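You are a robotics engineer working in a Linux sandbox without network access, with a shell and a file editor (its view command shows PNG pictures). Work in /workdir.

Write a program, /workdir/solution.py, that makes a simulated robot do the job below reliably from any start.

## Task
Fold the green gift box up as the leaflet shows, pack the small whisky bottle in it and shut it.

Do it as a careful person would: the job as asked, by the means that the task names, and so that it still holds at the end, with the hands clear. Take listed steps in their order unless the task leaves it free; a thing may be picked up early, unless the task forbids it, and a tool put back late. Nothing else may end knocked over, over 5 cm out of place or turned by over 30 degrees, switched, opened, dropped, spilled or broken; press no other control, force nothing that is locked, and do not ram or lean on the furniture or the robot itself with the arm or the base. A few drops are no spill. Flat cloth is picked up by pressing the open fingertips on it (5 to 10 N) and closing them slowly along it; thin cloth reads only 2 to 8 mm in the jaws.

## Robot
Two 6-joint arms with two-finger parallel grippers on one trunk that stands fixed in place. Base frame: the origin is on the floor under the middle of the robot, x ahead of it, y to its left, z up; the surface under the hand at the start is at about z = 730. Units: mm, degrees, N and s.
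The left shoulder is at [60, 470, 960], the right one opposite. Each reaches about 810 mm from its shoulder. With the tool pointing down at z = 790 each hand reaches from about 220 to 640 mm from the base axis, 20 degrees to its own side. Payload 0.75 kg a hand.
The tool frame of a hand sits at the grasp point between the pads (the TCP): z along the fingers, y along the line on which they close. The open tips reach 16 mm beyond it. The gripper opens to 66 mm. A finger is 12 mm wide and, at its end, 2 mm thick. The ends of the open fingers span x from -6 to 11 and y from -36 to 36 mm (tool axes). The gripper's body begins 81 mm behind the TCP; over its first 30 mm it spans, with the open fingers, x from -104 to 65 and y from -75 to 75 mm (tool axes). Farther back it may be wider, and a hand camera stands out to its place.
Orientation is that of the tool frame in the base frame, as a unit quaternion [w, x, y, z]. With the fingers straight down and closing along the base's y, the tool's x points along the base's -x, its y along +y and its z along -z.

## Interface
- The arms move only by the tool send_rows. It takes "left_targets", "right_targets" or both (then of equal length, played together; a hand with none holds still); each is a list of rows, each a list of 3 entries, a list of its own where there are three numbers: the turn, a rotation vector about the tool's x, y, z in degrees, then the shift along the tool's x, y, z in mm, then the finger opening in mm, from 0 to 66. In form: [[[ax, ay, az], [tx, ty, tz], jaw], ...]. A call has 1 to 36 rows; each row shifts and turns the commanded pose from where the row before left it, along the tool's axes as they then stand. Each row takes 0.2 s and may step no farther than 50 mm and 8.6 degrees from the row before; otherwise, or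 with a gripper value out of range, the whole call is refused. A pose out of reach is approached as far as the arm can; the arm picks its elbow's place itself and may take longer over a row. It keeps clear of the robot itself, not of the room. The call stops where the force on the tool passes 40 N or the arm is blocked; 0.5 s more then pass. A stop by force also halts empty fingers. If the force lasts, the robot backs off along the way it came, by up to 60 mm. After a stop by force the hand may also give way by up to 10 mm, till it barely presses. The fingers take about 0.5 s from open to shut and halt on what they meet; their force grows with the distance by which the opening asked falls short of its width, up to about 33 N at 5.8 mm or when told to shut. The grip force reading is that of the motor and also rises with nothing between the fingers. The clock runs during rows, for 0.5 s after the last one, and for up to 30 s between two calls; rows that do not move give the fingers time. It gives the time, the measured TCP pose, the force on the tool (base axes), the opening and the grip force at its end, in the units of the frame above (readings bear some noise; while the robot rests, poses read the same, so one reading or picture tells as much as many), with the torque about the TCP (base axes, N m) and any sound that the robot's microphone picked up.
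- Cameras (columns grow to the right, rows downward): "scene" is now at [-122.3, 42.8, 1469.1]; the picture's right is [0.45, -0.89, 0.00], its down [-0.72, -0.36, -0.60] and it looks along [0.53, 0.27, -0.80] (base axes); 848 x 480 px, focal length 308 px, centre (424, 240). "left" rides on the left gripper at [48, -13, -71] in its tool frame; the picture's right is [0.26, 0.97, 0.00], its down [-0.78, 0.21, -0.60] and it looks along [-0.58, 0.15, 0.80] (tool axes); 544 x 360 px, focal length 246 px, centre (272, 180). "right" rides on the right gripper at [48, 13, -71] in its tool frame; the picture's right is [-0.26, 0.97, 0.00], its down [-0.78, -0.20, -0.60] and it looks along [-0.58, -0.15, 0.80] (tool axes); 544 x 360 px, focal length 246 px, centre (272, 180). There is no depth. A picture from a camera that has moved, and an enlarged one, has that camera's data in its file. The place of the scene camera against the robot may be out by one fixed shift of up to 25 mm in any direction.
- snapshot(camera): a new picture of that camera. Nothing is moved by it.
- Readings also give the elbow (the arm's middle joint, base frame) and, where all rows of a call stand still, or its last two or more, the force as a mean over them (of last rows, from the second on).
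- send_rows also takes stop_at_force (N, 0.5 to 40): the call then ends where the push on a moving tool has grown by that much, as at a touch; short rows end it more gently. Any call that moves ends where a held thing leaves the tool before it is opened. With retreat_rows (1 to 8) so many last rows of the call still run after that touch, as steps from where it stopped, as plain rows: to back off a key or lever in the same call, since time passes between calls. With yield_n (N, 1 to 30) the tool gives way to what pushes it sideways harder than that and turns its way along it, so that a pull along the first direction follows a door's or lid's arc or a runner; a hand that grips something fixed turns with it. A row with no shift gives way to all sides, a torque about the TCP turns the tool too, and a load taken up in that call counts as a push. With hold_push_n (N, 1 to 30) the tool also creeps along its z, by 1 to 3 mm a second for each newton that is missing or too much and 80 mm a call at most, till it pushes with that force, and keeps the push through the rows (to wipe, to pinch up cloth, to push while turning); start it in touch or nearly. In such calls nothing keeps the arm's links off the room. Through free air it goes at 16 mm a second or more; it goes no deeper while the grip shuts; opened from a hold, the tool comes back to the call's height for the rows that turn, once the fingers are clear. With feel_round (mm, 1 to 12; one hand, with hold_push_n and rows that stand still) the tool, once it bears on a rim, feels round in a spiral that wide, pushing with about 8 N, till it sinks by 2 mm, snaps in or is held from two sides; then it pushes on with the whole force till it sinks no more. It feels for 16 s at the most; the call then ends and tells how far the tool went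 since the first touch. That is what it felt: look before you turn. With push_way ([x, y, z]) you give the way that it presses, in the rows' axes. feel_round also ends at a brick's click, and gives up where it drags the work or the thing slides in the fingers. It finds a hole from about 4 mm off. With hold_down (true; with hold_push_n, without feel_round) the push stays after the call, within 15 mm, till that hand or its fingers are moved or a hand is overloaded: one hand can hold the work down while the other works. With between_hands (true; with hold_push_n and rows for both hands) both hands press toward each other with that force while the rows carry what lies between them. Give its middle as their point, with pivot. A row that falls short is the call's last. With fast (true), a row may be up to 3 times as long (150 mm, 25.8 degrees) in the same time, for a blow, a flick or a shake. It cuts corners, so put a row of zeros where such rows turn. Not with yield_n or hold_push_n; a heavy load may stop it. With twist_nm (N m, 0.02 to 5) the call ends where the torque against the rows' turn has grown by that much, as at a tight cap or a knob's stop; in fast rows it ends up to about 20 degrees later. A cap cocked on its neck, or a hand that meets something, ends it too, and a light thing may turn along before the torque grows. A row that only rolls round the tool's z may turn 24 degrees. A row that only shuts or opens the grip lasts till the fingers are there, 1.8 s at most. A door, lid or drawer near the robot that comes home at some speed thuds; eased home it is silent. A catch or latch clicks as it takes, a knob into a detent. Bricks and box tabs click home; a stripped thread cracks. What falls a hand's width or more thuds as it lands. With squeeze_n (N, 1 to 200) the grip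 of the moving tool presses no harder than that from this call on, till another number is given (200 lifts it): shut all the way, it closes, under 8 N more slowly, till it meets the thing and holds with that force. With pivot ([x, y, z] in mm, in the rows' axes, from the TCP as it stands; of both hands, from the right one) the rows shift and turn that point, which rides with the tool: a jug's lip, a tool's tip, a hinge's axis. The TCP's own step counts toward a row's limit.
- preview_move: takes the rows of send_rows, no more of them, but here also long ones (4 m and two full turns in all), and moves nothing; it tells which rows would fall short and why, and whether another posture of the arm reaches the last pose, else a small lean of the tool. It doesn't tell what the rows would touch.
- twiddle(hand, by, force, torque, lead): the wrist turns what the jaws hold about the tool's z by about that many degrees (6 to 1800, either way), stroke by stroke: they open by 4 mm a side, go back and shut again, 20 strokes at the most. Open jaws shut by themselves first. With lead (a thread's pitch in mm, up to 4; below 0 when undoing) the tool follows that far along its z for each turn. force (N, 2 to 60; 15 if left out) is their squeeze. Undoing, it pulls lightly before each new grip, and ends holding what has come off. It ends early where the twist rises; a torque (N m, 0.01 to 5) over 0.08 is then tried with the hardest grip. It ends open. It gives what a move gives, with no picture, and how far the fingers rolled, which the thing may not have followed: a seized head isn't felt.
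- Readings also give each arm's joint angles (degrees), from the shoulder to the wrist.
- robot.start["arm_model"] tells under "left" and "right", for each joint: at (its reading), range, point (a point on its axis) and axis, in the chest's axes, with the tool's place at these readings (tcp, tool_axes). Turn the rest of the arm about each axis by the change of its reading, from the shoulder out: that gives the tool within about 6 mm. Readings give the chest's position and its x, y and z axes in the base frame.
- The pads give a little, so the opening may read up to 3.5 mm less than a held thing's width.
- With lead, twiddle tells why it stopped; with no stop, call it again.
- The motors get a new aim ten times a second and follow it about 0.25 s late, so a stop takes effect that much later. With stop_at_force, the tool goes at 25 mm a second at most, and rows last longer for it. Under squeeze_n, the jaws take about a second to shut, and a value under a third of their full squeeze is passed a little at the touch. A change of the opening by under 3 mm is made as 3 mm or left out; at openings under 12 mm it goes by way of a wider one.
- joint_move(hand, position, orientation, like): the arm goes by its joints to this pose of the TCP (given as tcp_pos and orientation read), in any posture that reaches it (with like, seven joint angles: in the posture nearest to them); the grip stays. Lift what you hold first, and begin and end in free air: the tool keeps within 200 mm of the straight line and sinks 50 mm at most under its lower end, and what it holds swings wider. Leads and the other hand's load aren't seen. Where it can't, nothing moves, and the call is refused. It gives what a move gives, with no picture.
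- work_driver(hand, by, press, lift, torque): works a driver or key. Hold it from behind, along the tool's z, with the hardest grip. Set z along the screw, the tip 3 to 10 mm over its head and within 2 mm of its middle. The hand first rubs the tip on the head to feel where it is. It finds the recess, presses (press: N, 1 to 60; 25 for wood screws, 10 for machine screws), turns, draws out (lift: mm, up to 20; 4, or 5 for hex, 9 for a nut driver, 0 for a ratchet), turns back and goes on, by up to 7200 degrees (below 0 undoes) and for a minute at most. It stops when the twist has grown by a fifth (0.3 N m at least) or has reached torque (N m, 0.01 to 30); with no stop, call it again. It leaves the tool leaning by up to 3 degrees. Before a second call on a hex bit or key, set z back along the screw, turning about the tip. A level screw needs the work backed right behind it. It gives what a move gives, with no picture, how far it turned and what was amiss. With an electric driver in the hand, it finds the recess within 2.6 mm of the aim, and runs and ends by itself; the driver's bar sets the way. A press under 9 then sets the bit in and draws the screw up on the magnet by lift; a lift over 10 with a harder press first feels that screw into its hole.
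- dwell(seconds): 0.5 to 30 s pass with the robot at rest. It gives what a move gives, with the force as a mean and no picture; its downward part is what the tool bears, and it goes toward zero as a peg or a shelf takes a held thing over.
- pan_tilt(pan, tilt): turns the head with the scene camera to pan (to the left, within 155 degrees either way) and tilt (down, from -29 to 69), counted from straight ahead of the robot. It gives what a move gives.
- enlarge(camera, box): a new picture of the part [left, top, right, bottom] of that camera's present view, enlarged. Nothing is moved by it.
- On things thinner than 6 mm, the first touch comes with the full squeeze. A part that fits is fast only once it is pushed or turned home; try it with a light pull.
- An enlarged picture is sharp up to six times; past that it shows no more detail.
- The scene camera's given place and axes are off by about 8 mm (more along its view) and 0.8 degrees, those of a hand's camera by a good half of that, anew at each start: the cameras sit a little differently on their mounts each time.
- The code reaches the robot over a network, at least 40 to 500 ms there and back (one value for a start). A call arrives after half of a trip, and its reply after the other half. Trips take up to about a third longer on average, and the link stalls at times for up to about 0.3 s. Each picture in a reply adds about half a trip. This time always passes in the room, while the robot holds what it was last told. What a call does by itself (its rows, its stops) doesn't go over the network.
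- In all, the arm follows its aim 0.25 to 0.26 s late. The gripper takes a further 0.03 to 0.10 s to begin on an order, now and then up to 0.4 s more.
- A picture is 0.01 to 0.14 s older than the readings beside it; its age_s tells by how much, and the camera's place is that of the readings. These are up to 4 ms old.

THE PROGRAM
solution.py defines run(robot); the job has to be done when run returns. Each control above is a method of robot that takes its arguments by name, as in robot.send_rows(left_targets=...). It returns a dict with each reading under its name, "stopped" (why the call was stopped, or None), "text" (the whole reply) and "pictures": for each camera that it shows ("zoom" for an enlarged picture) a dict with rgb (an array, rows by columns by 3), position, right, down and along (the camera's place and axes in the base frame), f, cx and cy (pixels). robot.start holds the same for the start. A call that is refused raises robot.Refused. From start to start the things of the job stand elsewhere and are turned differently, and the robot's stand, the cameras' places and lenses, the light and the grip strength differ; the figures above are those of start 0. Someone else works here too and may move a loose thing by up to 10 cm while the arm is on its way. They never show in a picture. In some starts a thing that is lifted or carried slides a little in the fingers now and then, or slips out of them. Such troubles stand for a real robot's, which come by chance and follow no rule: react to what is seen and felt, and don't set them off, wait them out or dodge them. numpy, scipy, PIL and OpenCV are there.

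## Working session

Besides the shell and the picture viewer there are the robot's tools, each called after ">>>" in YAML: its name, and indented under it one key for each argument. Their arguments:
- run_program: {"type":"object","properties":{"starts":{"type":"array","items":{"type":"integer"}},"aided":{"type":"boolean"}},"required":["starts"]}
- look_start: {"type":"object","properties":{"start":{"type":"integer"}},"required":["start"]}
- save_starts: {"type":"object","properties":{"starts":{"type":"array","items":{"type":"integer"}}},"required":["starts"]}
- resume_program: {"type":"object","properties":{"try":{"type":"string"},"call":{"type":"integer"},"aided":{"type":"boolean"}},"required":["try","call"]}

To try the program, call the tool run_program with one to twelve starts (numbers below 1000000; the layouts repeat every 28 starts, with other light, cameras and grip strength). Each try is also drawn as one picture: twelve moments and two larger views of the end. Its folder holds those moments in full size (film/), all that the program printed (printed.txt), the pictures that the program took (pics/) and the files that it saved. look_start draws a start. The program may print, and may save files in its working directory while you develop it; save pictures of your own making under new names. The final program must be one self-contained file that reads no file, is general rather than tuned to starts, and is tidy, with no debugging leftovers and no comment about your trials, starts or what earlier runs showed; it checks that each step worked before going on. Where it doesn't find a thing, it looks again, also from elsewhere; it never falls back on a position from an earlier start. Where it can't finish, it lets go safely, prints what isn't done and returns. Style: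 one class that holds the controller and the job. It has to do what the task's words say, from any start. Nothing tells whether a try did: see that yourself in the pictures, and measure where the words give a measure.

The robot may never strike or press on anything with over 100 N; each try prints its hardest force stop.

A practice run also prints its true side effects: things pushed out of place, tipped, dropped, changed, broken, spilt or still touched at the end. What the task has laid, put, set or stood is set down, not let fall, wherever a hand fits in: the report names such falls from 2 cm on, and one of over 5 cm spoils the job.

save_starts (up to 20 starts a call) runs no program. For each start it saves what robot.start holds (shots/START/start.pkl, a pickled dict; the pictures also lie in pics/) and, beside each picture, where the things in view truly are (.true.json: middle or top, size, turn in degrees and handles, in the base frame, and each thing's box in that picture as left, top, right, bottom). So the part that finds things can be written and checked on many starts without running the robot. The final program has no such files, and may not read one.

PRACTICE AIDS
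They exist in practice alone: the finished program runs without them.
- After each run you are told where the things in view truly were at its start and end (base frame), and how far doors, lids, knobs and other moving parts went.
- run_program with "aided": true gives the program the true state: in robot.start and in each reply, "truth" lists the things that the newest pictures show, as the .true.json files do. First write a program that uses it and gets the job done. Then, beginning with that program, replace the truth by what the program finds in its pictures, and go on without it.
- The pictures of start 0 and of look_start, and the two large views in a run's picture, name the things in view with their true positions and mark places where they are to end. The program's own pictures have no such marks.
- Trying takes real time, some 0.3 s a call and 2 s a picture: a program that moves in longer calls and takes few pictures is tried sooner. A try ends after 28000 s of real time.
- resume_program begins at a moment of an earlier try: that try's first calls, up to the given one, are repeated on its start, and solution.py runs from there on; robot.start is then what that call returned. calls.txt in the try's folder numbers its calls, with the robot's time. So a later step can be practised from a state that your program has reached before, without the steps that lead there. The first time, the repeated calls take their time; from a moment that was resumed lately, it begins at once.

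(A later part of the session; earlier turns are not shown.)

```bash
cd /workdir && cat src/10_motion* src/20_looks*
```

```text
class GiftBoxJob:
    """Controller for the two arms and the steps of the job."""

    def __init__(self, robot):
        self.robot = robot
        self.now = dict(robot.start)
        self.arm = {hand: self.new_arm(hand, robot.start["arm_model"][hand]) for hand in HANDS}
        for hand, arm in self.arm.items():
            arm.sent = self.reading(hand)
            arm.q = self.joints(hand)
            arm.goal = self.pose(hand)
            view, (tip, tool) = view_of(robot.start["pictures"][hand]), arm.sent
            arm.lens = (view.position - tip) @ tool, tool.T @ view.axes
        self.errors = {source: np.zeros(len(spread)) for source, spread in ERROR_SPREAD.items()}
        self.sightings = []
        self.box = self.bottle = self.place = self.overview = self.seen = None
        self.crease = dict.fromkeys(CREASES, 0.)
        self.clicks, self.latched, self.packed = 0, set(), False

    # ---------------------------------------------------------------- kinematics

    def new_arm(self, hand, model):
        chest = np.array(self.now["chest position"], float)
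        axes = nearest_rotation(np.array(model["tool_axes"]).T)
        return SimpleNamespace(
            zero=np.array(model["at"])[JOINTS], limits=np.array(model["range"])[JOINTS],
            points=np.array(model["point"])[JOINTS] + chest, axes=unit(np.array(model["axis"])[JOINTS]),
            tip=np.array(model["tcp"]) + chest + TIP * axes[:, 2], tool=axes,
            offset=np.zeros(6), shift=np.zeros(3), bias=SAG.copy(), band=FRICTION.copy(), way=np.zeros(6),
            jaw=float(self.now[hand + "_grip_width"]), push=np.zeros(3))

    def chain(self, hand, q):
        """Fingertip, tool axes, and the joints' points and axes at the joint angles q."""
        arm = self.arm[hand]
        rot, shift, points, axes = np.eye(3), np.zeros(3), np.empty((6, 3)), np.empty((6, 3))
        for j in range(6):
            points[j], axes[j] = rot @ arm.points[j] + shift, rot @ arm.axes[j]
            rot = rot @ turn(arm.axes[j] * (q[j] - arm.zero[j]))
            shift = points[j] - rot @ arm.points[j]
        return rot @ arm.tip + shift, rot @ arm.tool, points, axes

    def solve(self, hand, position, axes, q):
        """Joint angles near q that reach a pose, and the miss in mm."""
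        low, high = self.arm[hand].limits.T
        for _ in range(50):
            tip, tool, points, spins = self.chain(hand, q)
            miss = np.r_[position - tip, 200 * cv2.Rodrigues(axes @ tool.T)[0].ravel()]
            if np.abs(miss).max() < .03:
                break
            jacobian = np.c_[cross(spins, tip - points), 200 * spins].T
            step = np.degrees(np.linalg.solve(jacobian.T @ jacobian + 16 * np.eye(6), jacobian.T @ miss))
            q = np.clip(q + step / max(1, np.abs(step).max() / 20), low, high)
        return q, np.abs(miss).max()

    def posture(self, hand, position, axes):
        """Joint angles that reach a pose with the elbow up and the wrist bent forward, or None."""
        arm, side = self.arm[hand], SIDE[hand]
        wrist = position - 216 * axes[:, 2] - arm.points[1]
        bend = np.degrees(np.arccos(min(np.linalg.norm(wrist) / 606, .98)))
        sink = np.degrees(np.arctan2(-wrist[2], np.hypot(*wrist[:2])))
        q = np.array([side * np.degrees(np.arctan2(wrist[1], wrist[0])), 78.8 + sink - bend, 11.2 + 2 * bend, 0, 0, 0])
        along = axes[:, 2] @ self.chain(hand, q)[1]
        q[3:5] = np.degrees([side * np.arctan2(along[1], along[0]), np.arccos(np.clip(along[2], -1, 1))])
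        q[5] = side * turn_of(self.chain(hand, q)[1].T @ axes)[2]
        q, miss = self.solve(hand, position, axes, np.clip(q, *arm.limits.T))
        return q if miss < 1 and (np.abs(q[[3, 5]]) < 172).all() else None

    def roomy(self, hand, position, axes):
        """Whether a pose can be reached with some play left in every joint."""
        q, arm = self.posture(hand, position, axes), self.arm[hand]
        return (q is not None and (q > arm.limits[:, 0] + 3).all() and (q < arm.limits[:, 1] - 3).all() and abs(q[4]) > 12
                and np.linalg.norm(position - 216 * axes[:, 2] - arm.points[1]) < 588)

    def within_reach(self, hand, position, axes):
        """The position, drawn toward the middle of the hand's range as far as is needed; None if that does not help."""
        places = np.linspace(position, [370, -150 * SIDE[hand], position[2]], 11)
        return next((place for place in places if place[0] > 300 and self.roomy(hand, place, axes)), None)

    def reading(self, hand):
        """Fingertip pose as the motors tell it."""
        w, x, y, z = self.now[hand + "_orientation"]
        axes = Rotation.from_quat([x, y, z, w]).as_matrix()
        return np.array(self.now[hand + "_tcp_pos"]) + TIP * axes[:, 2], axes

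    def joints(self, hand):
        return self.solve(hand, *self.reading(hand), np.array(self.now[hand + "_joint angles"])[JOINTS])[0]

    def pose(self, hand):
        """Fingertip pose with the arm's errors taken into account."""
        tip, tool = self.chain(hand, self.joints(hand) + self.arm[hand].offset)[:2]
        return tip + self.arm[hand].shift, tool

    # ---------------------------------------------------------------- motion

    def call(self, control, **arguments):
        reply = getattr(self.robot, control)(**arguments)
        self.now.update(reply)
        self.clicks += bool(re.search(r"heard:.*click", reply["text"]))
        return reply

    def row(self, hand, position, axes, jaw, push):
        """Rows that bring a hand to a pose; the command leads each joint by its friction and by the push asked for."""
        arm = self.arm[hand]
        q, miss = self.solve(hand, position - arm.shift, axes, arm.q + arm.offset)
        if miss > 5:
            raise Failed(f"the {hand} hand cannot reach {np.round(position)}")
        tip, _, points, spins = self.chain(hand, q)
        q = q - arm.offset
        moves = np.abs(q - arm.q) > .04
        arm.way = np.where(moves, np.sign(q - arm.q), arm.way)
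        arm.q = np.where(moves, q, arm.q)
        lead = arm.bias + arm.way * arm.band + GIVE * (cross(spins, tip - points) @ push) / 1000
        aim, aim_axes = self.chain(hand, np.clip(q + lead, *(arm.limits + [.3, -.3]).T))[:2]
        sent, sent_axes = arm.sent
        shift = aim - TIP * aim_axes[:, 2] - (sent - TIP * sent_axes[:, 2])
        spin = turn_of(sent_axes.T @ aim_axes)
        count = int(max(np.linalg.norm(shift) // 49.5, np.linalg.norm(spin) // 8.5)) + 1
        arm.sent, arm.goal, arm.jaw, arm.push = (aim, aim_axes), (position, axes), jaw, push
        return [[(spin / count).tolist(), ((sent_axes @ turn(spin * k / count)).T @ shift / count).tolist(), float(jaw)]
                for k in range(count)]

    def rows(self, paths):
        """Rows of equal number for the hands' paths, and for each row the number of its path entry."""
        rows, entries = {hand: [] for hand in paths}, []
        before = {hand: SimpleNamespace(**vars(self.arm[hand])) for hand in paths}
        for k in range(max(map(len, paths.values()))):
            for hand, path in paths.items():
                try:
                    rows[hand] += self.row(hand, *path[k]) if k < len(path) else []
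                except Failed:
                    self.arm.update(before)
                    raise
            entries += [k] * (max(map(len, rows.values())) - len(entries))
            for hand, own in rows.items():
                own += [[[0, 0, 0], [0, 0, 0], self.arm[hand].jaw]] * (len(entries) - len(own))
        return rows, entries

    def play(self, paths, free=True, carrying=False, **options):
        """Runs lists of (position, axes, jaw, push), one entry a row, for one hand or for both together.

        From where a `free` hand comes to rest, the arm's sag and friction are learnt."""
        begin = {hand: self.joints(hand) for hand in paths}
        for hand in paths:
            if not self.arm[hand].push.any():
                self.arm[hand].q = begin[hand]
        rows, entries = self.rows(paths)
        for k in range(0, len(entries), 36):
            targets = {hand + "_targets": own[k:k + 36] for hand, own in rows.items()}
            stopped = self.call("send_rows", **targets, **options)["stopped"]
            if stopped:
                for hand in paths:
                    arm = self.arm[hand]
                    arm.sent, arm.goal, arm.push = self.reading(hand), self.pose(hand), np.zeros(3)
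                number = re.search(r"row (\d+)", stopped)
                if carrying or not number or "left the tool" not in stopped:
                    raise Failed(stopped)
                rest = entries[min(k + int(number[1]), len(entries) - 1)]      # card has snapped out of a pinch: go on
                return self.play({hand: path[rest:] or path[-1:] for hand, path in paths.items()}, False, **options)
        for hand in paths:
            arm = self.arm[hand]
            if free and not arm.push.any():
                q = self.joints(hand)
                short = np.clip(arm.q - q, -.8, .8) * (np.abs(arm.q - begin[hand]) > .1)
                arm.bias = np.clip(arm.bias + .6 * short, SAG - .9, SAG + .9)
                arm.band = np.clip(arm.band + .15 * short * arm.way, .5 * FRICTION, 1.6 * FRICTION)

    def line(self, start, position=None, axes=None, jaw=None, push=None, speed=25., spin=6., ease=True):
        """Path from a path entry (or a hand's present goal) to a pose, at `speed` mm and `spin` degrees a row."""
        if isinstance(start, str):
            arm = self.arm[start]
            start = (*arm.goal, arm.jaw, arm.push)
        old, old_axes, old_jaw, old_push = start
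        new = old if position is None else np.asarray(position, float)
        rotation = np.zeros(3) if axes is None else turn_of(old_axes.T @ axes)
        push = np.zeros(3) if push is None else np.asarray(push, float)
        rows = max(np.linalg.norm(new - old) / speed, np.linalg.norm(rotation) / spin,
                   np.linalg.norm(push - old_push) / 4, 1)
        parts = np.linspace(0, 1, int(np.ceil(rows)) + 1)[1:]
        if ease and np.linalg.norm(new - old) * parts[0] > 6:
            parts = np.r_[parts[:-1], 1 - .45 * parts[0], 1 - .15 * parts[0], 1]
        return [(old + f * (new - old), old_axes @ turn(f * rotation), old_jaw if jaw is None else jaw,
                 old_push + f * (push - old_push)) for f in parts]

    def swing(self, hand, position, axes, jaw=None):
        """Path through free air along which the joints turn evenly, so that the wrist never meets its stops."""
        arm = self.arm[hand]
        begin, end = self.joints(hand) + arm.offset, self.posture(hand, position, axes)
        if end is None:
            raise Failed(f"the {hand} hand cannot reach {np.round(position)}")
        count = int(max(np.abs(end - begin).max() / 7, np.linalg.norm(position - arm.goal[0]) / 35)) + 1
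        parts = np.r_[np.arange(1, count) / count, 1 - .45 / count, 1 - .15 / count, 1]
        path, first, last = [], arm.goal[0][2] + (HULL @ arm.goal[1][2]).min(), position[2] + (HULL @ axes[2]).min()
        for f in parts:
            tip, tool = self.chain(hand, begin + f * (end - begin))[:2]
            tip[2] = max(tip[2], first + f * (last - first) - (HULL @ tool[2]).min())
            path.append((tip, tool, arm.jaw if jaw is None else jaw, np.zeros(3)))
        return path

    def route(self, hand, *legs):
        """Path through several legs, each a dict of the arguments of line()."""
        path = []
        for k, leg in enumerate(legs):
            path += self.line(path[-1] if path else hand, **{"ease": k == len(legs) - 1, **leg})
        return path

    def go(self, hand, position=None, axes=None, jaw=None, free=True, **how):
        self.play({hand: self.line(hand, position, axes, jaw, **how)}, free)

    def miss(self, hand):
        return self.pose(hand)[0] - self.arm[hand].goal[0]

    def settle(self, *hands, within=1.):
        """Corrects free hands until they stand on their goals."""
        for _ in range(4):
            off = [hand for hand in hands if np.linalg.norm(self.miss(hand)) > within]
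            if not off:
                return
            self.play({hand: self.line(hand) for hand in off})

    # ---------------------------------------------------------------- box frame

    def at(self, x, y, z):
        """Point of the box frame in the base frame."""
        return self.way(x, y, z) + [self.box[0], self.box[1], TABLE]

    def local(self, point):
        return (np.asarray(point) - self.at(0, 0, 0)) @ turn([0, 0, self.box[2]])

    def way(self, x, y, z):
        """Direction of the box frame in the base frame."""
        return turn([0, 0, self.box[2]]) @ [x, y, z]

    def spot(self, panel, x, y, out, angles):
        """Base-frame place of the flat blank's point (x, y), `out` mm off the panel's outer face, at these angles."""
        rot, shift = fold(angles)[panel]
        return self.at(*(rot @ [x, y, -out] + shift))

    def aimed(self, tilt, heading, roll=0.):
        """lean() with the heading counted from the box's X."""
        return lean(tilt, heading + self.box[2], roll)

    # ---------------------------------------------------------------- cameras

    def camera(self, source, told, errors):
        """True place and axes of a camera, from what it tells (for a hand: the joint angles) and from its errors."""
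        if source == "scene":
            return told[0] + errors[:3], turn(errors[3:]) @ told[1]
        tip, tool = self.chain(source, told + errors[:6])[:2]
        place, axes = self.arm[source].lens
        return tip + tool @ (place + errors[6:9]) + errors[12:], tool @ turn(errors[9:12]) @ axes

    def corrected(self, source, picture):
        view = view_of(picture)
        view.source, view.told = source, (view.position, view.axes)
        if source != "scene":
            place, axes = self.arm[source].lens
            tool = view.axes @ axes.T
            view.told = self.solve(source, view.position - tool @ place, tool, self.joints(source))[0]
        view.position, view.axes = self.camera(source, view.told, self.errors[source])
        return view

    def sighting(self, view):
        """Pose of the flat blank as one picture has it, with its weight, or None."""
        state = search(view, self.state(), self.box[2] + np.arange(-9, 10, 3))
        state, covariance, agreeing = fit([view], state, np.r_[30, 30, 10, 30, 6, 6, np.zeros(len(CREASES))], (20, 14, 9, 5, 3, 3))
        if agreeing < 90:
            return None
        rot, shift = (part[0] for part in placed(state))
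        order = np.ix_(*[[0, 1, 3, 4, 5, 2]] * 2)
        return SimpleNamespace(
            source=view.source, told=view.told, rot=view.axes.T @ rot, shift=(shift - view.position) @ view.axes, agreeing=agreeing,
            weight=np.linalg.inv(np.linalg.cholesky(covariance[order] + np.diag([.3, .3, .3, .08, .08, .08]) ** 2)))

    def adjust(self):
        """Finds the errors of arms and cameras that make all sightings agree; each batch saw the blank in one place."""
        spread = np.concatenate([*ERROR_SPREAD.values()])

        def split(values):
            return dict(zip(ERROR_SPREAD, np.split(values[:len(spread)], [15, 30]))), values[len(spread):].reshape(-1, 3)

        def misfit(values):
            errors, poses = split(values)
            parts = [values[:len(spread)] / spread]
            for (_, batch), (x, y, yaw) in zip(self.sightings, poses):
                for seen in batch:
                    position, axes = self.camera(seen.source, seen.told, errors[seen.source])
                    tilt = np.degrees(cv2.Rodrigues(axes @ seen.rot @ turn([0, 0, -yaw]))[0].ravel())
                    parts.append(seen.weight @ np.r_[position + axes @ seen.shift - [x, y, TABLE], tilt])
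            return np.concatenate(parts)

        begin = np.concatenate([*self.errors.values()] + [pose for pose, _ in self.sightings])
        result = least_squares(misfit, least_squares(misfit, begin, max_nfev=5).x, loss="cauchy", f_scale=3., max_nfev=12)
        self.errors, poses = split(result.x)
        self.box = poses[-1]
        for hand, arm in self.arm.items():
            arm.offset, arm.shift = self.errors[hand][:6], self.errors[hand][12:]
            arm.goal = self.pose(hand)
        return result

    def state(self):
        return np.r_[self.box, 0, 0, 0, [self.crease[name] for name in CREASES]]

    def look(self, source, middle=None, width=232):
        """New picture of a camera; that of the scene camera is enlarged round a point, if one is given."""
        if middle is None:
            return self.corrected(source, self.call("snapshot", camera=source)["pictures"][source])
        size = np.array([width, width * 480 // 848])
        corner = np.clip(project(self.overview, middle) - size / 2, 0, [848, 480] - size).astype(int)
        box = [*corner.tolist(), *(corner + size).tolist()]
        return self.corrected(source, self.call("enlarge", camera=source, box=box)["pictures"]["zoom"])

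    def look_at_box(self):
        corners = np.concatenate(faces(placed(self.state())))
        return self.look("scene", (corners.min(axis=0) + corners.max(axis=0)) / 2)

    def locate(self, ranges=None, hands=()):
        """Finds where the box stands, and the angles of the creases that `ranges` names; gives how far it has moved."""
        ranges, before = ranges or {}, self.box
        spread = np.r_[12, 12, 6, 0, 0, 0, [8. if name in ranges else 1. for name in CREASES]]
        for attempt in range(3):
            if attempt == 2 or before is None:
                self.overview = self.look("scene")
                self.box = np.array([400., 0., 0.]) if self.box is None else self.box
                self.box = search(self.overview, self.state(), range(-180, 180, 6))[:3]
            views = [self.look_at_box()] + [self.look(hand) for hand in (HANDS if attempt else hands)]
            near = fit(views, self.state(), spread)[0]
            anywhere = fit(views, search(views[0], self.state(), self.box[2] + np.arange(-30, 31, 5)), spread)[0]
            state = anywhere if likeness(views[0], anywhere) > likeness(views[0], near) + 400 else near
            state = scan(views, scan(views, state, ranges), ranges)
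            state, covariance, agreeing = fit(views, state, np.r_[spread[:6], np.sqrt(spread[6:])], (8, 5, 3, 3))
            moved = np.linalg.norm(state[:2] - self.box[:2])
            self.box, self.seen = state[:3], views[0]
            if agreeing > 90 and np.diag(covariance)[:3].max() < 1.5 and moved < 40:
                self.crease.update({name: state[6 + CREASES.index(name)] for name in ranges})
                return 0. if before is None else np.linalg.norm((self.box - before)[:2]) + 2 * abs(wrap(self.box[2] - before[2]))
        self.box = before
        raise Failed("the box is not to be seen")

    def check_still(self):
        """Fails if the box no longer stands where it was last found."""
        view = self.look_at_box()
        found = search(view, self.state(), self.box[2] + np.arange(-40, 41, 8))
        if likeness(view, found) > likeness(view, self.state()) + 2000:
            raise Failed("the box has been moved")

    def find_bottle(self):
        """Finds the bottle and makes sure of it from above, with the left hand's camera and the scene camera together."""
        axes = lean(0, -90)
        for source in "scene", "scene", "left", "right":
            guess = search_bottle([self.look(source)])
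            for _ in range(3):
                if guess is None:
                    break
                above = self.within_reach("left", np.r_[guess[:2], TABLE + 195] + 45 * axes[:, 0], axes)
                self.play({"left": self.swing("left", above, axes, 66.)})
                self.bottle = search_bottle([self.look("scene", guess[:3], 170), self.look("left")])
                if self.bottle is not None and np.linalg.norm((self.bottle - guess)[:2]) < 25:
                    return
                guess = self.bottle
            self.stand_aside(*HANDS)
        raise Failed("the bottle is not to be seen")

    def stand_aside(self, *hands):
        self.play({hand: self.swing(hand, np.array([330., -390. * SIDE[hand], TABLE + 290]), lean(5, 30 * SIDE[hand]), 66.)
                   for hand in hands})

    def calibrate(self, height):
        """Has every camera look at the flat blank, the hands from several sides, and works out the errors of the readings."""
        for _ in range(3):
            batch = [self.sighting(self.seen)]
            for hand, side in SIDE.items():
                for tilt, heading, roll in ((38, 120, 180), (40, 120, 90), (30, 0, 135), (38, 30, -90), (20, 0, 45)):
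                    axes = lean(tilt, heading * side, roll * side)
                    sight = axes @ turn([0, -20, 0]) @ UP
                    tip = self.at(0, 42, 0) - axes @ self.arm[hand].lens[0]
                    tip += sight * (TABLE + height - tip[2]) / sight[2]
                    position = self.within_reach(hand, tip, axes)
                    if position is not None:
                        self.play({hand: self.swing(hand, position, axes, 66.)})
                        batch.append(self.sighting(self.look(hand)))
                self.stand_aside(hand)
            batch = [seen for seen in batch if seen]
            if self.locate() < 1.5 and all(sum(seen.source == hand for seen in batch) > 2 for hand in HANDS):
                self.sightings.append((self.box, batch))
                self.adjust()
                self.overview = self.look("scene")
                return
        raise Failed("the hands' cameras do not see the blank lie still")
```

```bash
cd /workdir && cat src/30_hands* src/35_bottle* src/40_walls*
```

```text
    # ---------------------------------------------------------------- ways of using a hand

    @staticmethod
    def lower_pad(point, axes, jaw):
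        """Where a hand stands when the end of its lower finger's pad is at the point."""
        return point + axes[:, 1] * np.sign(axes[2, 1]) * jaw / 2

    def approach(self, hand, position, axes, jaw, *more, watch=False):
        """Swings a free hand to a pose, goes on through more points and settles on the last.

        With `watch`, it first makes sure from that pose that the box is still there."""
        path = self.swing(hand, position, axes, jaw)
        if watch:
            self.play({hand: path})
            self.check_still()
            path = []
        for k, point in enumerate(more):
            path += self.line(path[-1] if path else hand, point, speed=20., ease=k == len(more) - 1)
        self.play({hand: path})
        self.settle(hand)

    def withdraw(self, hand, *shifts):
        """Takes a hand off the work by these steps along the box's axes, and up to where it waits."""
        if self.arm[hand].push[2] < -4:
            self.go(hand, push=-2 * UP)
        position, axes = self.pose(hand)
        self.arm[hand].goal = position, axes
        steps = position + np.cumsum([self.way(*shift) for shift in shifts], axis=0)
        self.play({hand: self.route(hand, *[dict(position=step, speed=20. if k else 8.) for k, step in enumerate(steps)])},
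                  free=False)
        side = -SIDE[hand]
        self.play({hand: self.swing(hand, np.array([370., 250. * side, TABLE + 210]), lean(20, -70 * side))})

    def backward(self, hand, length):
        """Step back along a hand's fingers, in the box's axes."""
        return -length * self.pose(hand)[1][:, 2] @ turn([0, 0, self.box[2]])

    def let_go(self):
        """Frees both hands from whatever they touch and takes them up, each back along its fingers."""
        for hand in HANDS[::-1]:
            self.arm[hand].goal = self.pose(hand)
            if self.pose(hand)[0][2] < TABLE + 190:
                self.play({hand: self.line(hand, jaw=min(self.now[hand + "_grip_width"] + 20, 66.)) * 3},
                          free=False, squeeze_n=200)
                self.withdraw(hand, self.backward(hand, 40) + 10 * UP, self.backward(hand, 20) + 50 * UP)

    def hold(self, hand, x, y, axes, jaw=60., force=16., height=CARD, watch=False):
        """Presses the box on the table with both fingertips."""
        over = self.at(x, y, height + 13)
        self.approach(hand, over - 90 * axes[:, 2] + 40 * UP, axes, jaw, over, watch=watch)
        self.go(hand, self.at(x, y, height + 6 * abs(axes[2, 0])), push=[0, 0, -force], speed=4.)

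    def check_held(self):
        """Finds the box again once a hand holds it."""
        if self.locate() > 16:
            raise Failed("the box has moved under the hand")

    def bear(self, hand, way, within=.7):
        """Pushes harder or less hard along a direction until a loaded hand stands on its goal."""
        for _ in range(5):
            short = -self.miss(hand) @ way
            if abs(short) < within:
                return
            self.go(hand, push=self.arm[hand].push + np.clip(.7 * short, -3, 3) * way)

    def set_jaw(self, hand, jaw):
        self.play({hand: self.line(hand, jaw=jaw) * 4}, free=False)

    def pinch(self, hand, grip, axes, *waypoints, watch=False):
        """Comes in by these offsets from the grip, along the box's axes, and shuts the fingers on the card."""
        first, *more = (grip + self.way(*offset) for offset in waypoints)
        self.approach(hand, first, axes, 32., *more, grip, watch=watch)
        self.set_jaw(hand, 0.)

    def release(self, hand, *shifts):
        self.set_jaw(hand, 26.)
        self.withdraw(hand, *shifts)

    def pinch_front(self, hand):
        """Takes the upright front wall between the fingers; gives the hand's place."""
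        side, grip = SIDE[hand], self.spot("front", 15 * SIDE[hand], -64, -CARD / 2, self.crease)
        self.pinch(hand, grip, self.aimed(41, 90 + 90 * side), (72 * side, 0, 103), (0, 0, 40), watch=True)
        return grip

    def drag(self, grips, shift, spin=0.):
        """Slides the blank under the fingertips of one hand, or turns it too under those of both."""
        for hand, grip in grips.items():
            self.hold(hand, *self.local(grip)[:2], lean(25, 85 * SIDE[hand]), jaw=12., force=9.)
        self.check_still()
        middle, paths = np.mean([*grips.values()], axis=0), {}
        parts = np.linspace(0, 1, int(max(np.linalg.norm(shift) / 10, abs(spin) / 5)) + 4)
        for hand in grips:
            position, axes = self.arm[hand].goal
            points = np.array([middle + f * shift + turn([0, 0, f * spin]) @ (position - middle) for f in parts])
            paths[hand] = [(point, axes, 12., 4 * way - 9 * UP) for point, way in zip(points, unit(np.gradient(points, axis=0)))]
            paths[hand] += [paths[hand][-1], (points[-1], axes, 12., -9 * UP)]
        self.play(paths)
        self.box = np.r_[(middle + shift + turn([0, 0, spin]) @ (self.at(0, 0, 0) - middle))[:2], self.box[2] + spin]
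        for hand in grips:
            self.withdraw(hand, (0, 0, 40))

    def place_blank(self):
        """One stroke toward the work place: the blank is slid there first and then turned about its middle."""
        middle = self.at(0, 42, 0)
        shift = np.r_[self.place + [42, 0], TABLE] - middle
        if np.linalg.norm(shift) > 45:
            self.drag({"left" if shift[1] < 0 else "right": middle + [np.clip(330 - middle[0], 0, 80), 0, 0]}, shift)
        else:
            spin = wrap(-90 - self.box[2])
            spin /= max(np.ceil(abs(spin) / 72), 1)
            across = turn([0, 0, -spin / 2]) @ [0, 82, 0]
            self.drag({"left": middle + across, "right": middle - across}, shift, spin)

    def slide_box(self, goal):
        """Slides the box by its upright front wall to a place, and sets it square to the robot."""
        def step(_):
            hand = "left" if self.box[1] > EASY_PLACE[1] else "right"
            grip = self.local(self.pinch_front(hand))
            self.box = np.r_[goal, -90]
            self.go(hand, self.at(*grip), self.aimed(41, 90 + 90 * SIDE[hand]), speed=8., spin=3.)
            self.release(hand, (SIDE[hand] * 10, 0, 40), (SIDE[hand] * 30, 0, 40))

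        self.ensure("sliding the box", step, self.locate,
                    lambda: np.linalg.norm(goal - self.box[:2]) < 12 and abs(wrap(self.box[2] + 90)) < 6)

    # ---------------------------------------------------------------- bottle

    def grasp(self, low, high):
        """Shuts the left hand on the bottle."""
        self.set_jaw("left", 0.)
        self.check_grasp(low, high)

    def check_grasp(self, low, high):
        if not low < self.now["left_grip_width"] < high:
            raise Failed("the bottle is not in the hand")

    def lay_bottle(self):
        """Moves the standing bottle into the open by its cap, takes it anew and lowers it over its bottom edge."""
        hand, heading = "left", -115.
        cap, axes = self.bottle[:3] + 49 * UP, lean(0, wrap(self.bottle[3] - heading, 180.) + heading)
        self.approach(hand, cap + 65 * UP, axes, 66., cap)
        self.grasp(18, 28)
        foot, ahead = np.array([440, self.place[1] / 2 + 238, TABLE]), lean(90, heading)[:, 2]
        self.play({hand: self.route(hand, dict(position=cap + 7 * UP, speed=3.),
                                    dict(position=foot + 122 * UP, axes=lean(0, heading), speed=15.),
                                    dict(position=foot + 115 * UP, speed=3.))}, carrying=True)
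        self.check_grasp(18, 28)
        self.set_jaw(hand, 50.)

        def lowered(angle, jaw):
            axes = lean(50 - angle, heading)
            cap = foot + 13 * ahead + turn(cross(UP, ahead) * angle) @ (123 * UP - 13 * ahead)
            return cap + 6 * axes[:, 2], axes, jaw, np.zeros(3)

        self.go(hand, *lowered(0, 50.)[:3])
        self.settle(hand, within=1.5)
        self.grasp(18, 28)
        self.play({hand: [lowered(angle, 0.) for angle in np.r_[0:88:4, 88, 90, 90]]}, free=False, carrying=True)
        self.set_jaw(hand, 44.)
        self.go(hand, self.arm[hand].goal[0] + 30 * ahead + 90 * UP, free=False, speed=12.)

    def move_bottle(self, goal, heading, *waypoints):
        """Takes the lying bottle across its width and carries it, low, to above `goal`; gives how it lies in the hand."""
        hand, facing = "left", wrap(self.bottle[3] + 90, 180.) - 90
        grip = np.r_[self.bottle[:2], TABLE + 5] - 14 * lean(90, self.bottle[3])[:, 2]
        self.approach(hand, grip + 110 * UP, lean(0, facing), 66., grip + 32 * UP)
        self.go(hand, grip, speed=6., free=False)
        self.grasp(52, 61)
        heading += self.bottle[3] - facing
        axes, offset = lean(0, heading + facing - self.bottle[3]), -14 * lean(90, heading)[:, 2] - 10 * UP
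        legs = [dict(position=point + offset, axes=axes, speed=15.) for point in (*waypoints, goal)]
        self.play({hand: self.route(hand, dict(position=grip + 12 * UP, speed=4.), *legs)}, carrying=True)
        self.settle(hand)
        self.check_grasp(52, 61)
        self.bottle = np.r_[goal, heading, 90]

    def set_down(self, middle):
        """Lowers the bottle in the hand till its middle is at this point, and lets go."""
        hand = "left"
        end = self.arm[hand].goal[0] + middle - self.bottle[:3]
        self.go(hand, [*end[:2], self.arm[hand].goal[0][2]], speed=4.)
        self.go(hand, end + 7 * UP, speed=7.)
        self.go(hand, end - 2 * UP, speed=3., free=False)
        self.set_jaw(hand, 66.)
        self.bottle[:3] = middle
        self.go(hand, end + 60 * UP, speed=10., free=False)

    def siding(self):
        """Where the bottle lies while the box is folded."""
        return np.array([max(self.place[0] + 165, 548), self.place[1] + 228, TABLE + 15])

    def lay_by(self):
        if self.bottle[4] == 0:
            self.lay_bottle()
            self.find_bottle()
        if self.bottle[4]:
            self.move_bottle(self.siding() + 12 * UP, -90)
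            self.set_down(self.siding())

    def pack_bottle(self):
        self.find_bottle()
        if not self.bottle[4]:
            raise Failed("the bottle has been stood up")
        self.move_bottle(self.at(0, -2, 71), self.box[2], self.at(-185, 10, 30), self.at(-160, -2, 71))
        self.check_held()
        match, pose = fit_bottle([self.look_at_box()], self.bottle)
        if match > BOTTLE_SEEN:
            self.bottle[:3] += self.way(np.clip((pose - self.bottle)[:3] @ self.way(1, 0, 0), -20, 20), 0, 0)
        self.set_down(self.at(0, -2, 15 + CARD))
        self.withdraw("left", (-30, -10, 50))

    # ---------------------------------------------------------------- front and back walls

    def pry(self, hand, x, jaw):
        """Lifts the flat front wall's edge by the friction of one finger's pad.

        A stroke that slips over the edge leaves a small gap, which helps the next one."""
        axes, inward = self.aimed(10, 90, -90), self.way(0, 1, 0)
        edge = self.lower_pad(self.at(x, -92.4, 0), axes, jaw)
        self.approach(hand, edge - 5 * inward + 90 * UP, axes, jaw, edge - 5 * inward + 8 * UP)
        for _ in range(8):
            self.go(hand, edge - 5 * inward + 5 * UP)
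            self.settle(hand, within=1.5)
            self.play({hand: self.route(hand, dict(position=edge - 5 * inward, push=-2 * UP, speed=3.),
                                        dict(position=edge, push=4 * inward - 1.2 * UP, speed=1.5),
                                        dict(push=4 * inward - .6 * UP))})
            touch = self.pose(hand)[0]
            for ahead, height, speed in (.6, 10, .5), (4, 20, .7):
                self.go(hand, edge + ahead * inward + height * UP, push=4 * inward, speed=speed, ease=False)
                if (self.pose(hand)[0] - touch) @ inward > ahead + 4:
                    break
            else:
                return
            self.go(hand, edge - 10 * inward + 12 * UP, speed=5., free=False)
        raise Failed("no finger got under the front wall")

    def fold_front(self, peak):
        """Lifts the front wall and bends it well past upright, since the crease springs back by about half."""
        def place(angle, off=0.):
            axes, jaw = self.aimed(np.interp(angle, [26, 55], [10, 28]), 90, -90), np.interp(angle, [75, 115], [wide, 28])
            point = self.spot("front", x, -51 - np.interp(angle, [26, 50, 70], [41.4, 36, 34]), off, {"front": angle})
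            inward, across = turn([-angle, 0, 0])[:, 1:].T
            push = np.interp(angle, [26, 45, 70], [4, 2, 0]) * inward + angle / 55 * across
            return self.lower_pad(point, axes, jaw), axes, jaw, self.way(*push) * (not off)

        hand, x, begin = "right", 30., max(self.crease["front"], 26)
        wide = np.clip(28 + 2 * (378 - self.box[0]), 28, 64)        # a wider jaw keeps the hand off the robot's plate
        self.hold("left", -16, 28, self.aimed(45, 0), jaw=34., force=18.)
        self.check_held()
        if begin < 40:
            self.pry(hand, x, wide)
            begin = 26
        else:
            start, axes, jaw, _ = place(begin, 10)
            self.approach(hand, start + 90 * UP, axes, jaw, start)
        self.play({hand: [place(angle) for angle in np.r_[begin:60:2, max(begin, 60):peak:5, peak]]})
        self.bear(hand, -UP)
        self.play({hand: [place(angle, .1) for angle in np.linspace(peak, 75, 10)]}, free=False)
        self.crease.update({"front": 90, "left front ear": -37, "right front ear": -37})
        self.withdraw(hand, (0, -12, 15), (0, 0, 80))
        self.withdraw("left", (-15, 0, 40), (-15, 0, 40))

    def lift_back(self):
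        """Lifts the lid by a wing, close to the back wall, until that wall stays half up."""
        hand, jaw = "right", 34.
        axes = self.aimed(52, 170, 90)
        down = self.pinch_front("left")
        self.go("left", down + 45 * UP, speed=6.)
        start, under = (self.lower_pad(self.at(x, 108, 3), axes, jaw) for x in (112, 74))
        self.approach(hand, start + self.way(30, 0, 100), axes, jaw, start + 10 * UP, start)
        self.go(hand, under, speed=5., free=False)
        self.go("left", down, speed=6.)
        self.set_jaw("left", 24.)
        self.go("left", [*down[:2], TABLE + 3.5], push=-18 * UP, speed=3.)
        path = []
        for angle in range(15, 96, 5):
            axes = self.aimed(55, np.interp(angle, [10, 95], [170, 188]), 100 - angle)
            point = self.spot("back", 74, 106, np.interp(angle, [15, 80], [8, 0]), {"back": angle})
            path.append((point + axes[:, 1] * jaw / 2, axes, jaw, np.zeros(3)))
        self.play({hand: path}, free=False)
        self.play({hand: path[-2:3:-2]}, free=False)
        self.crease["back"] = 42
        self.withdraw(hand, (35, 0, 14), (40, 0, 60))
        self.withdraw("left", (-15, 0, 40), (-15, 0, 40))

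    def bend_back(self, peak):
        """Pushes the back wall over to `peak` with the shut fingers."""
        def place(angle, off=0.):
            tilt, heading, x, y, out = (np.interp(angle, [45, 90, 125, 160], values) for values in (
                (56, 48, 40, 30), (186, 208, 208, 205), (72, 62, 45, 35), (101, 91, 87, 87), (12, 3, 3, 3)))
            push = self.way(*turn([angle, 0, 0])[:, 2]) * np.interp(angle, [60, 120, 160], [0, 2, 6]) * (not off)
            return self.spot("back", x, y, out + off, {"back": angle}), self.aimed(tilt, heading), 0., push

        hand, begin = "right", self.crease["back"]
        self.hold("left", -147, 0, self.aimed(45, 0), force=15., watch=True)
        self.check_held()
        start, axes = place(begin, 10)[:2]
        self.approach(hand, start + self.way(75, 10, 90), axes, 0., start + self.way(45, 5, 16), start)
        self.play({hand: [place(angle) for angle in np.linspace(begin, peak, int(peak - begin) // 5)]}, free=False)
        self.bear(hand, self.way(*turn([peak, 0, 0])[:, 2]))
        self.play({hand: [place(angle, 1) for angle in np.linspace(peak, 75, 12)]}, free=False)
        self.crease.update({"back": 90, "left back ear": -15, "right back ear": -15})
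        self.withdraw(hand, (35, 20, 25), (40, 0, 60))
        self.withdraw("left", (0, 0, 40))
```

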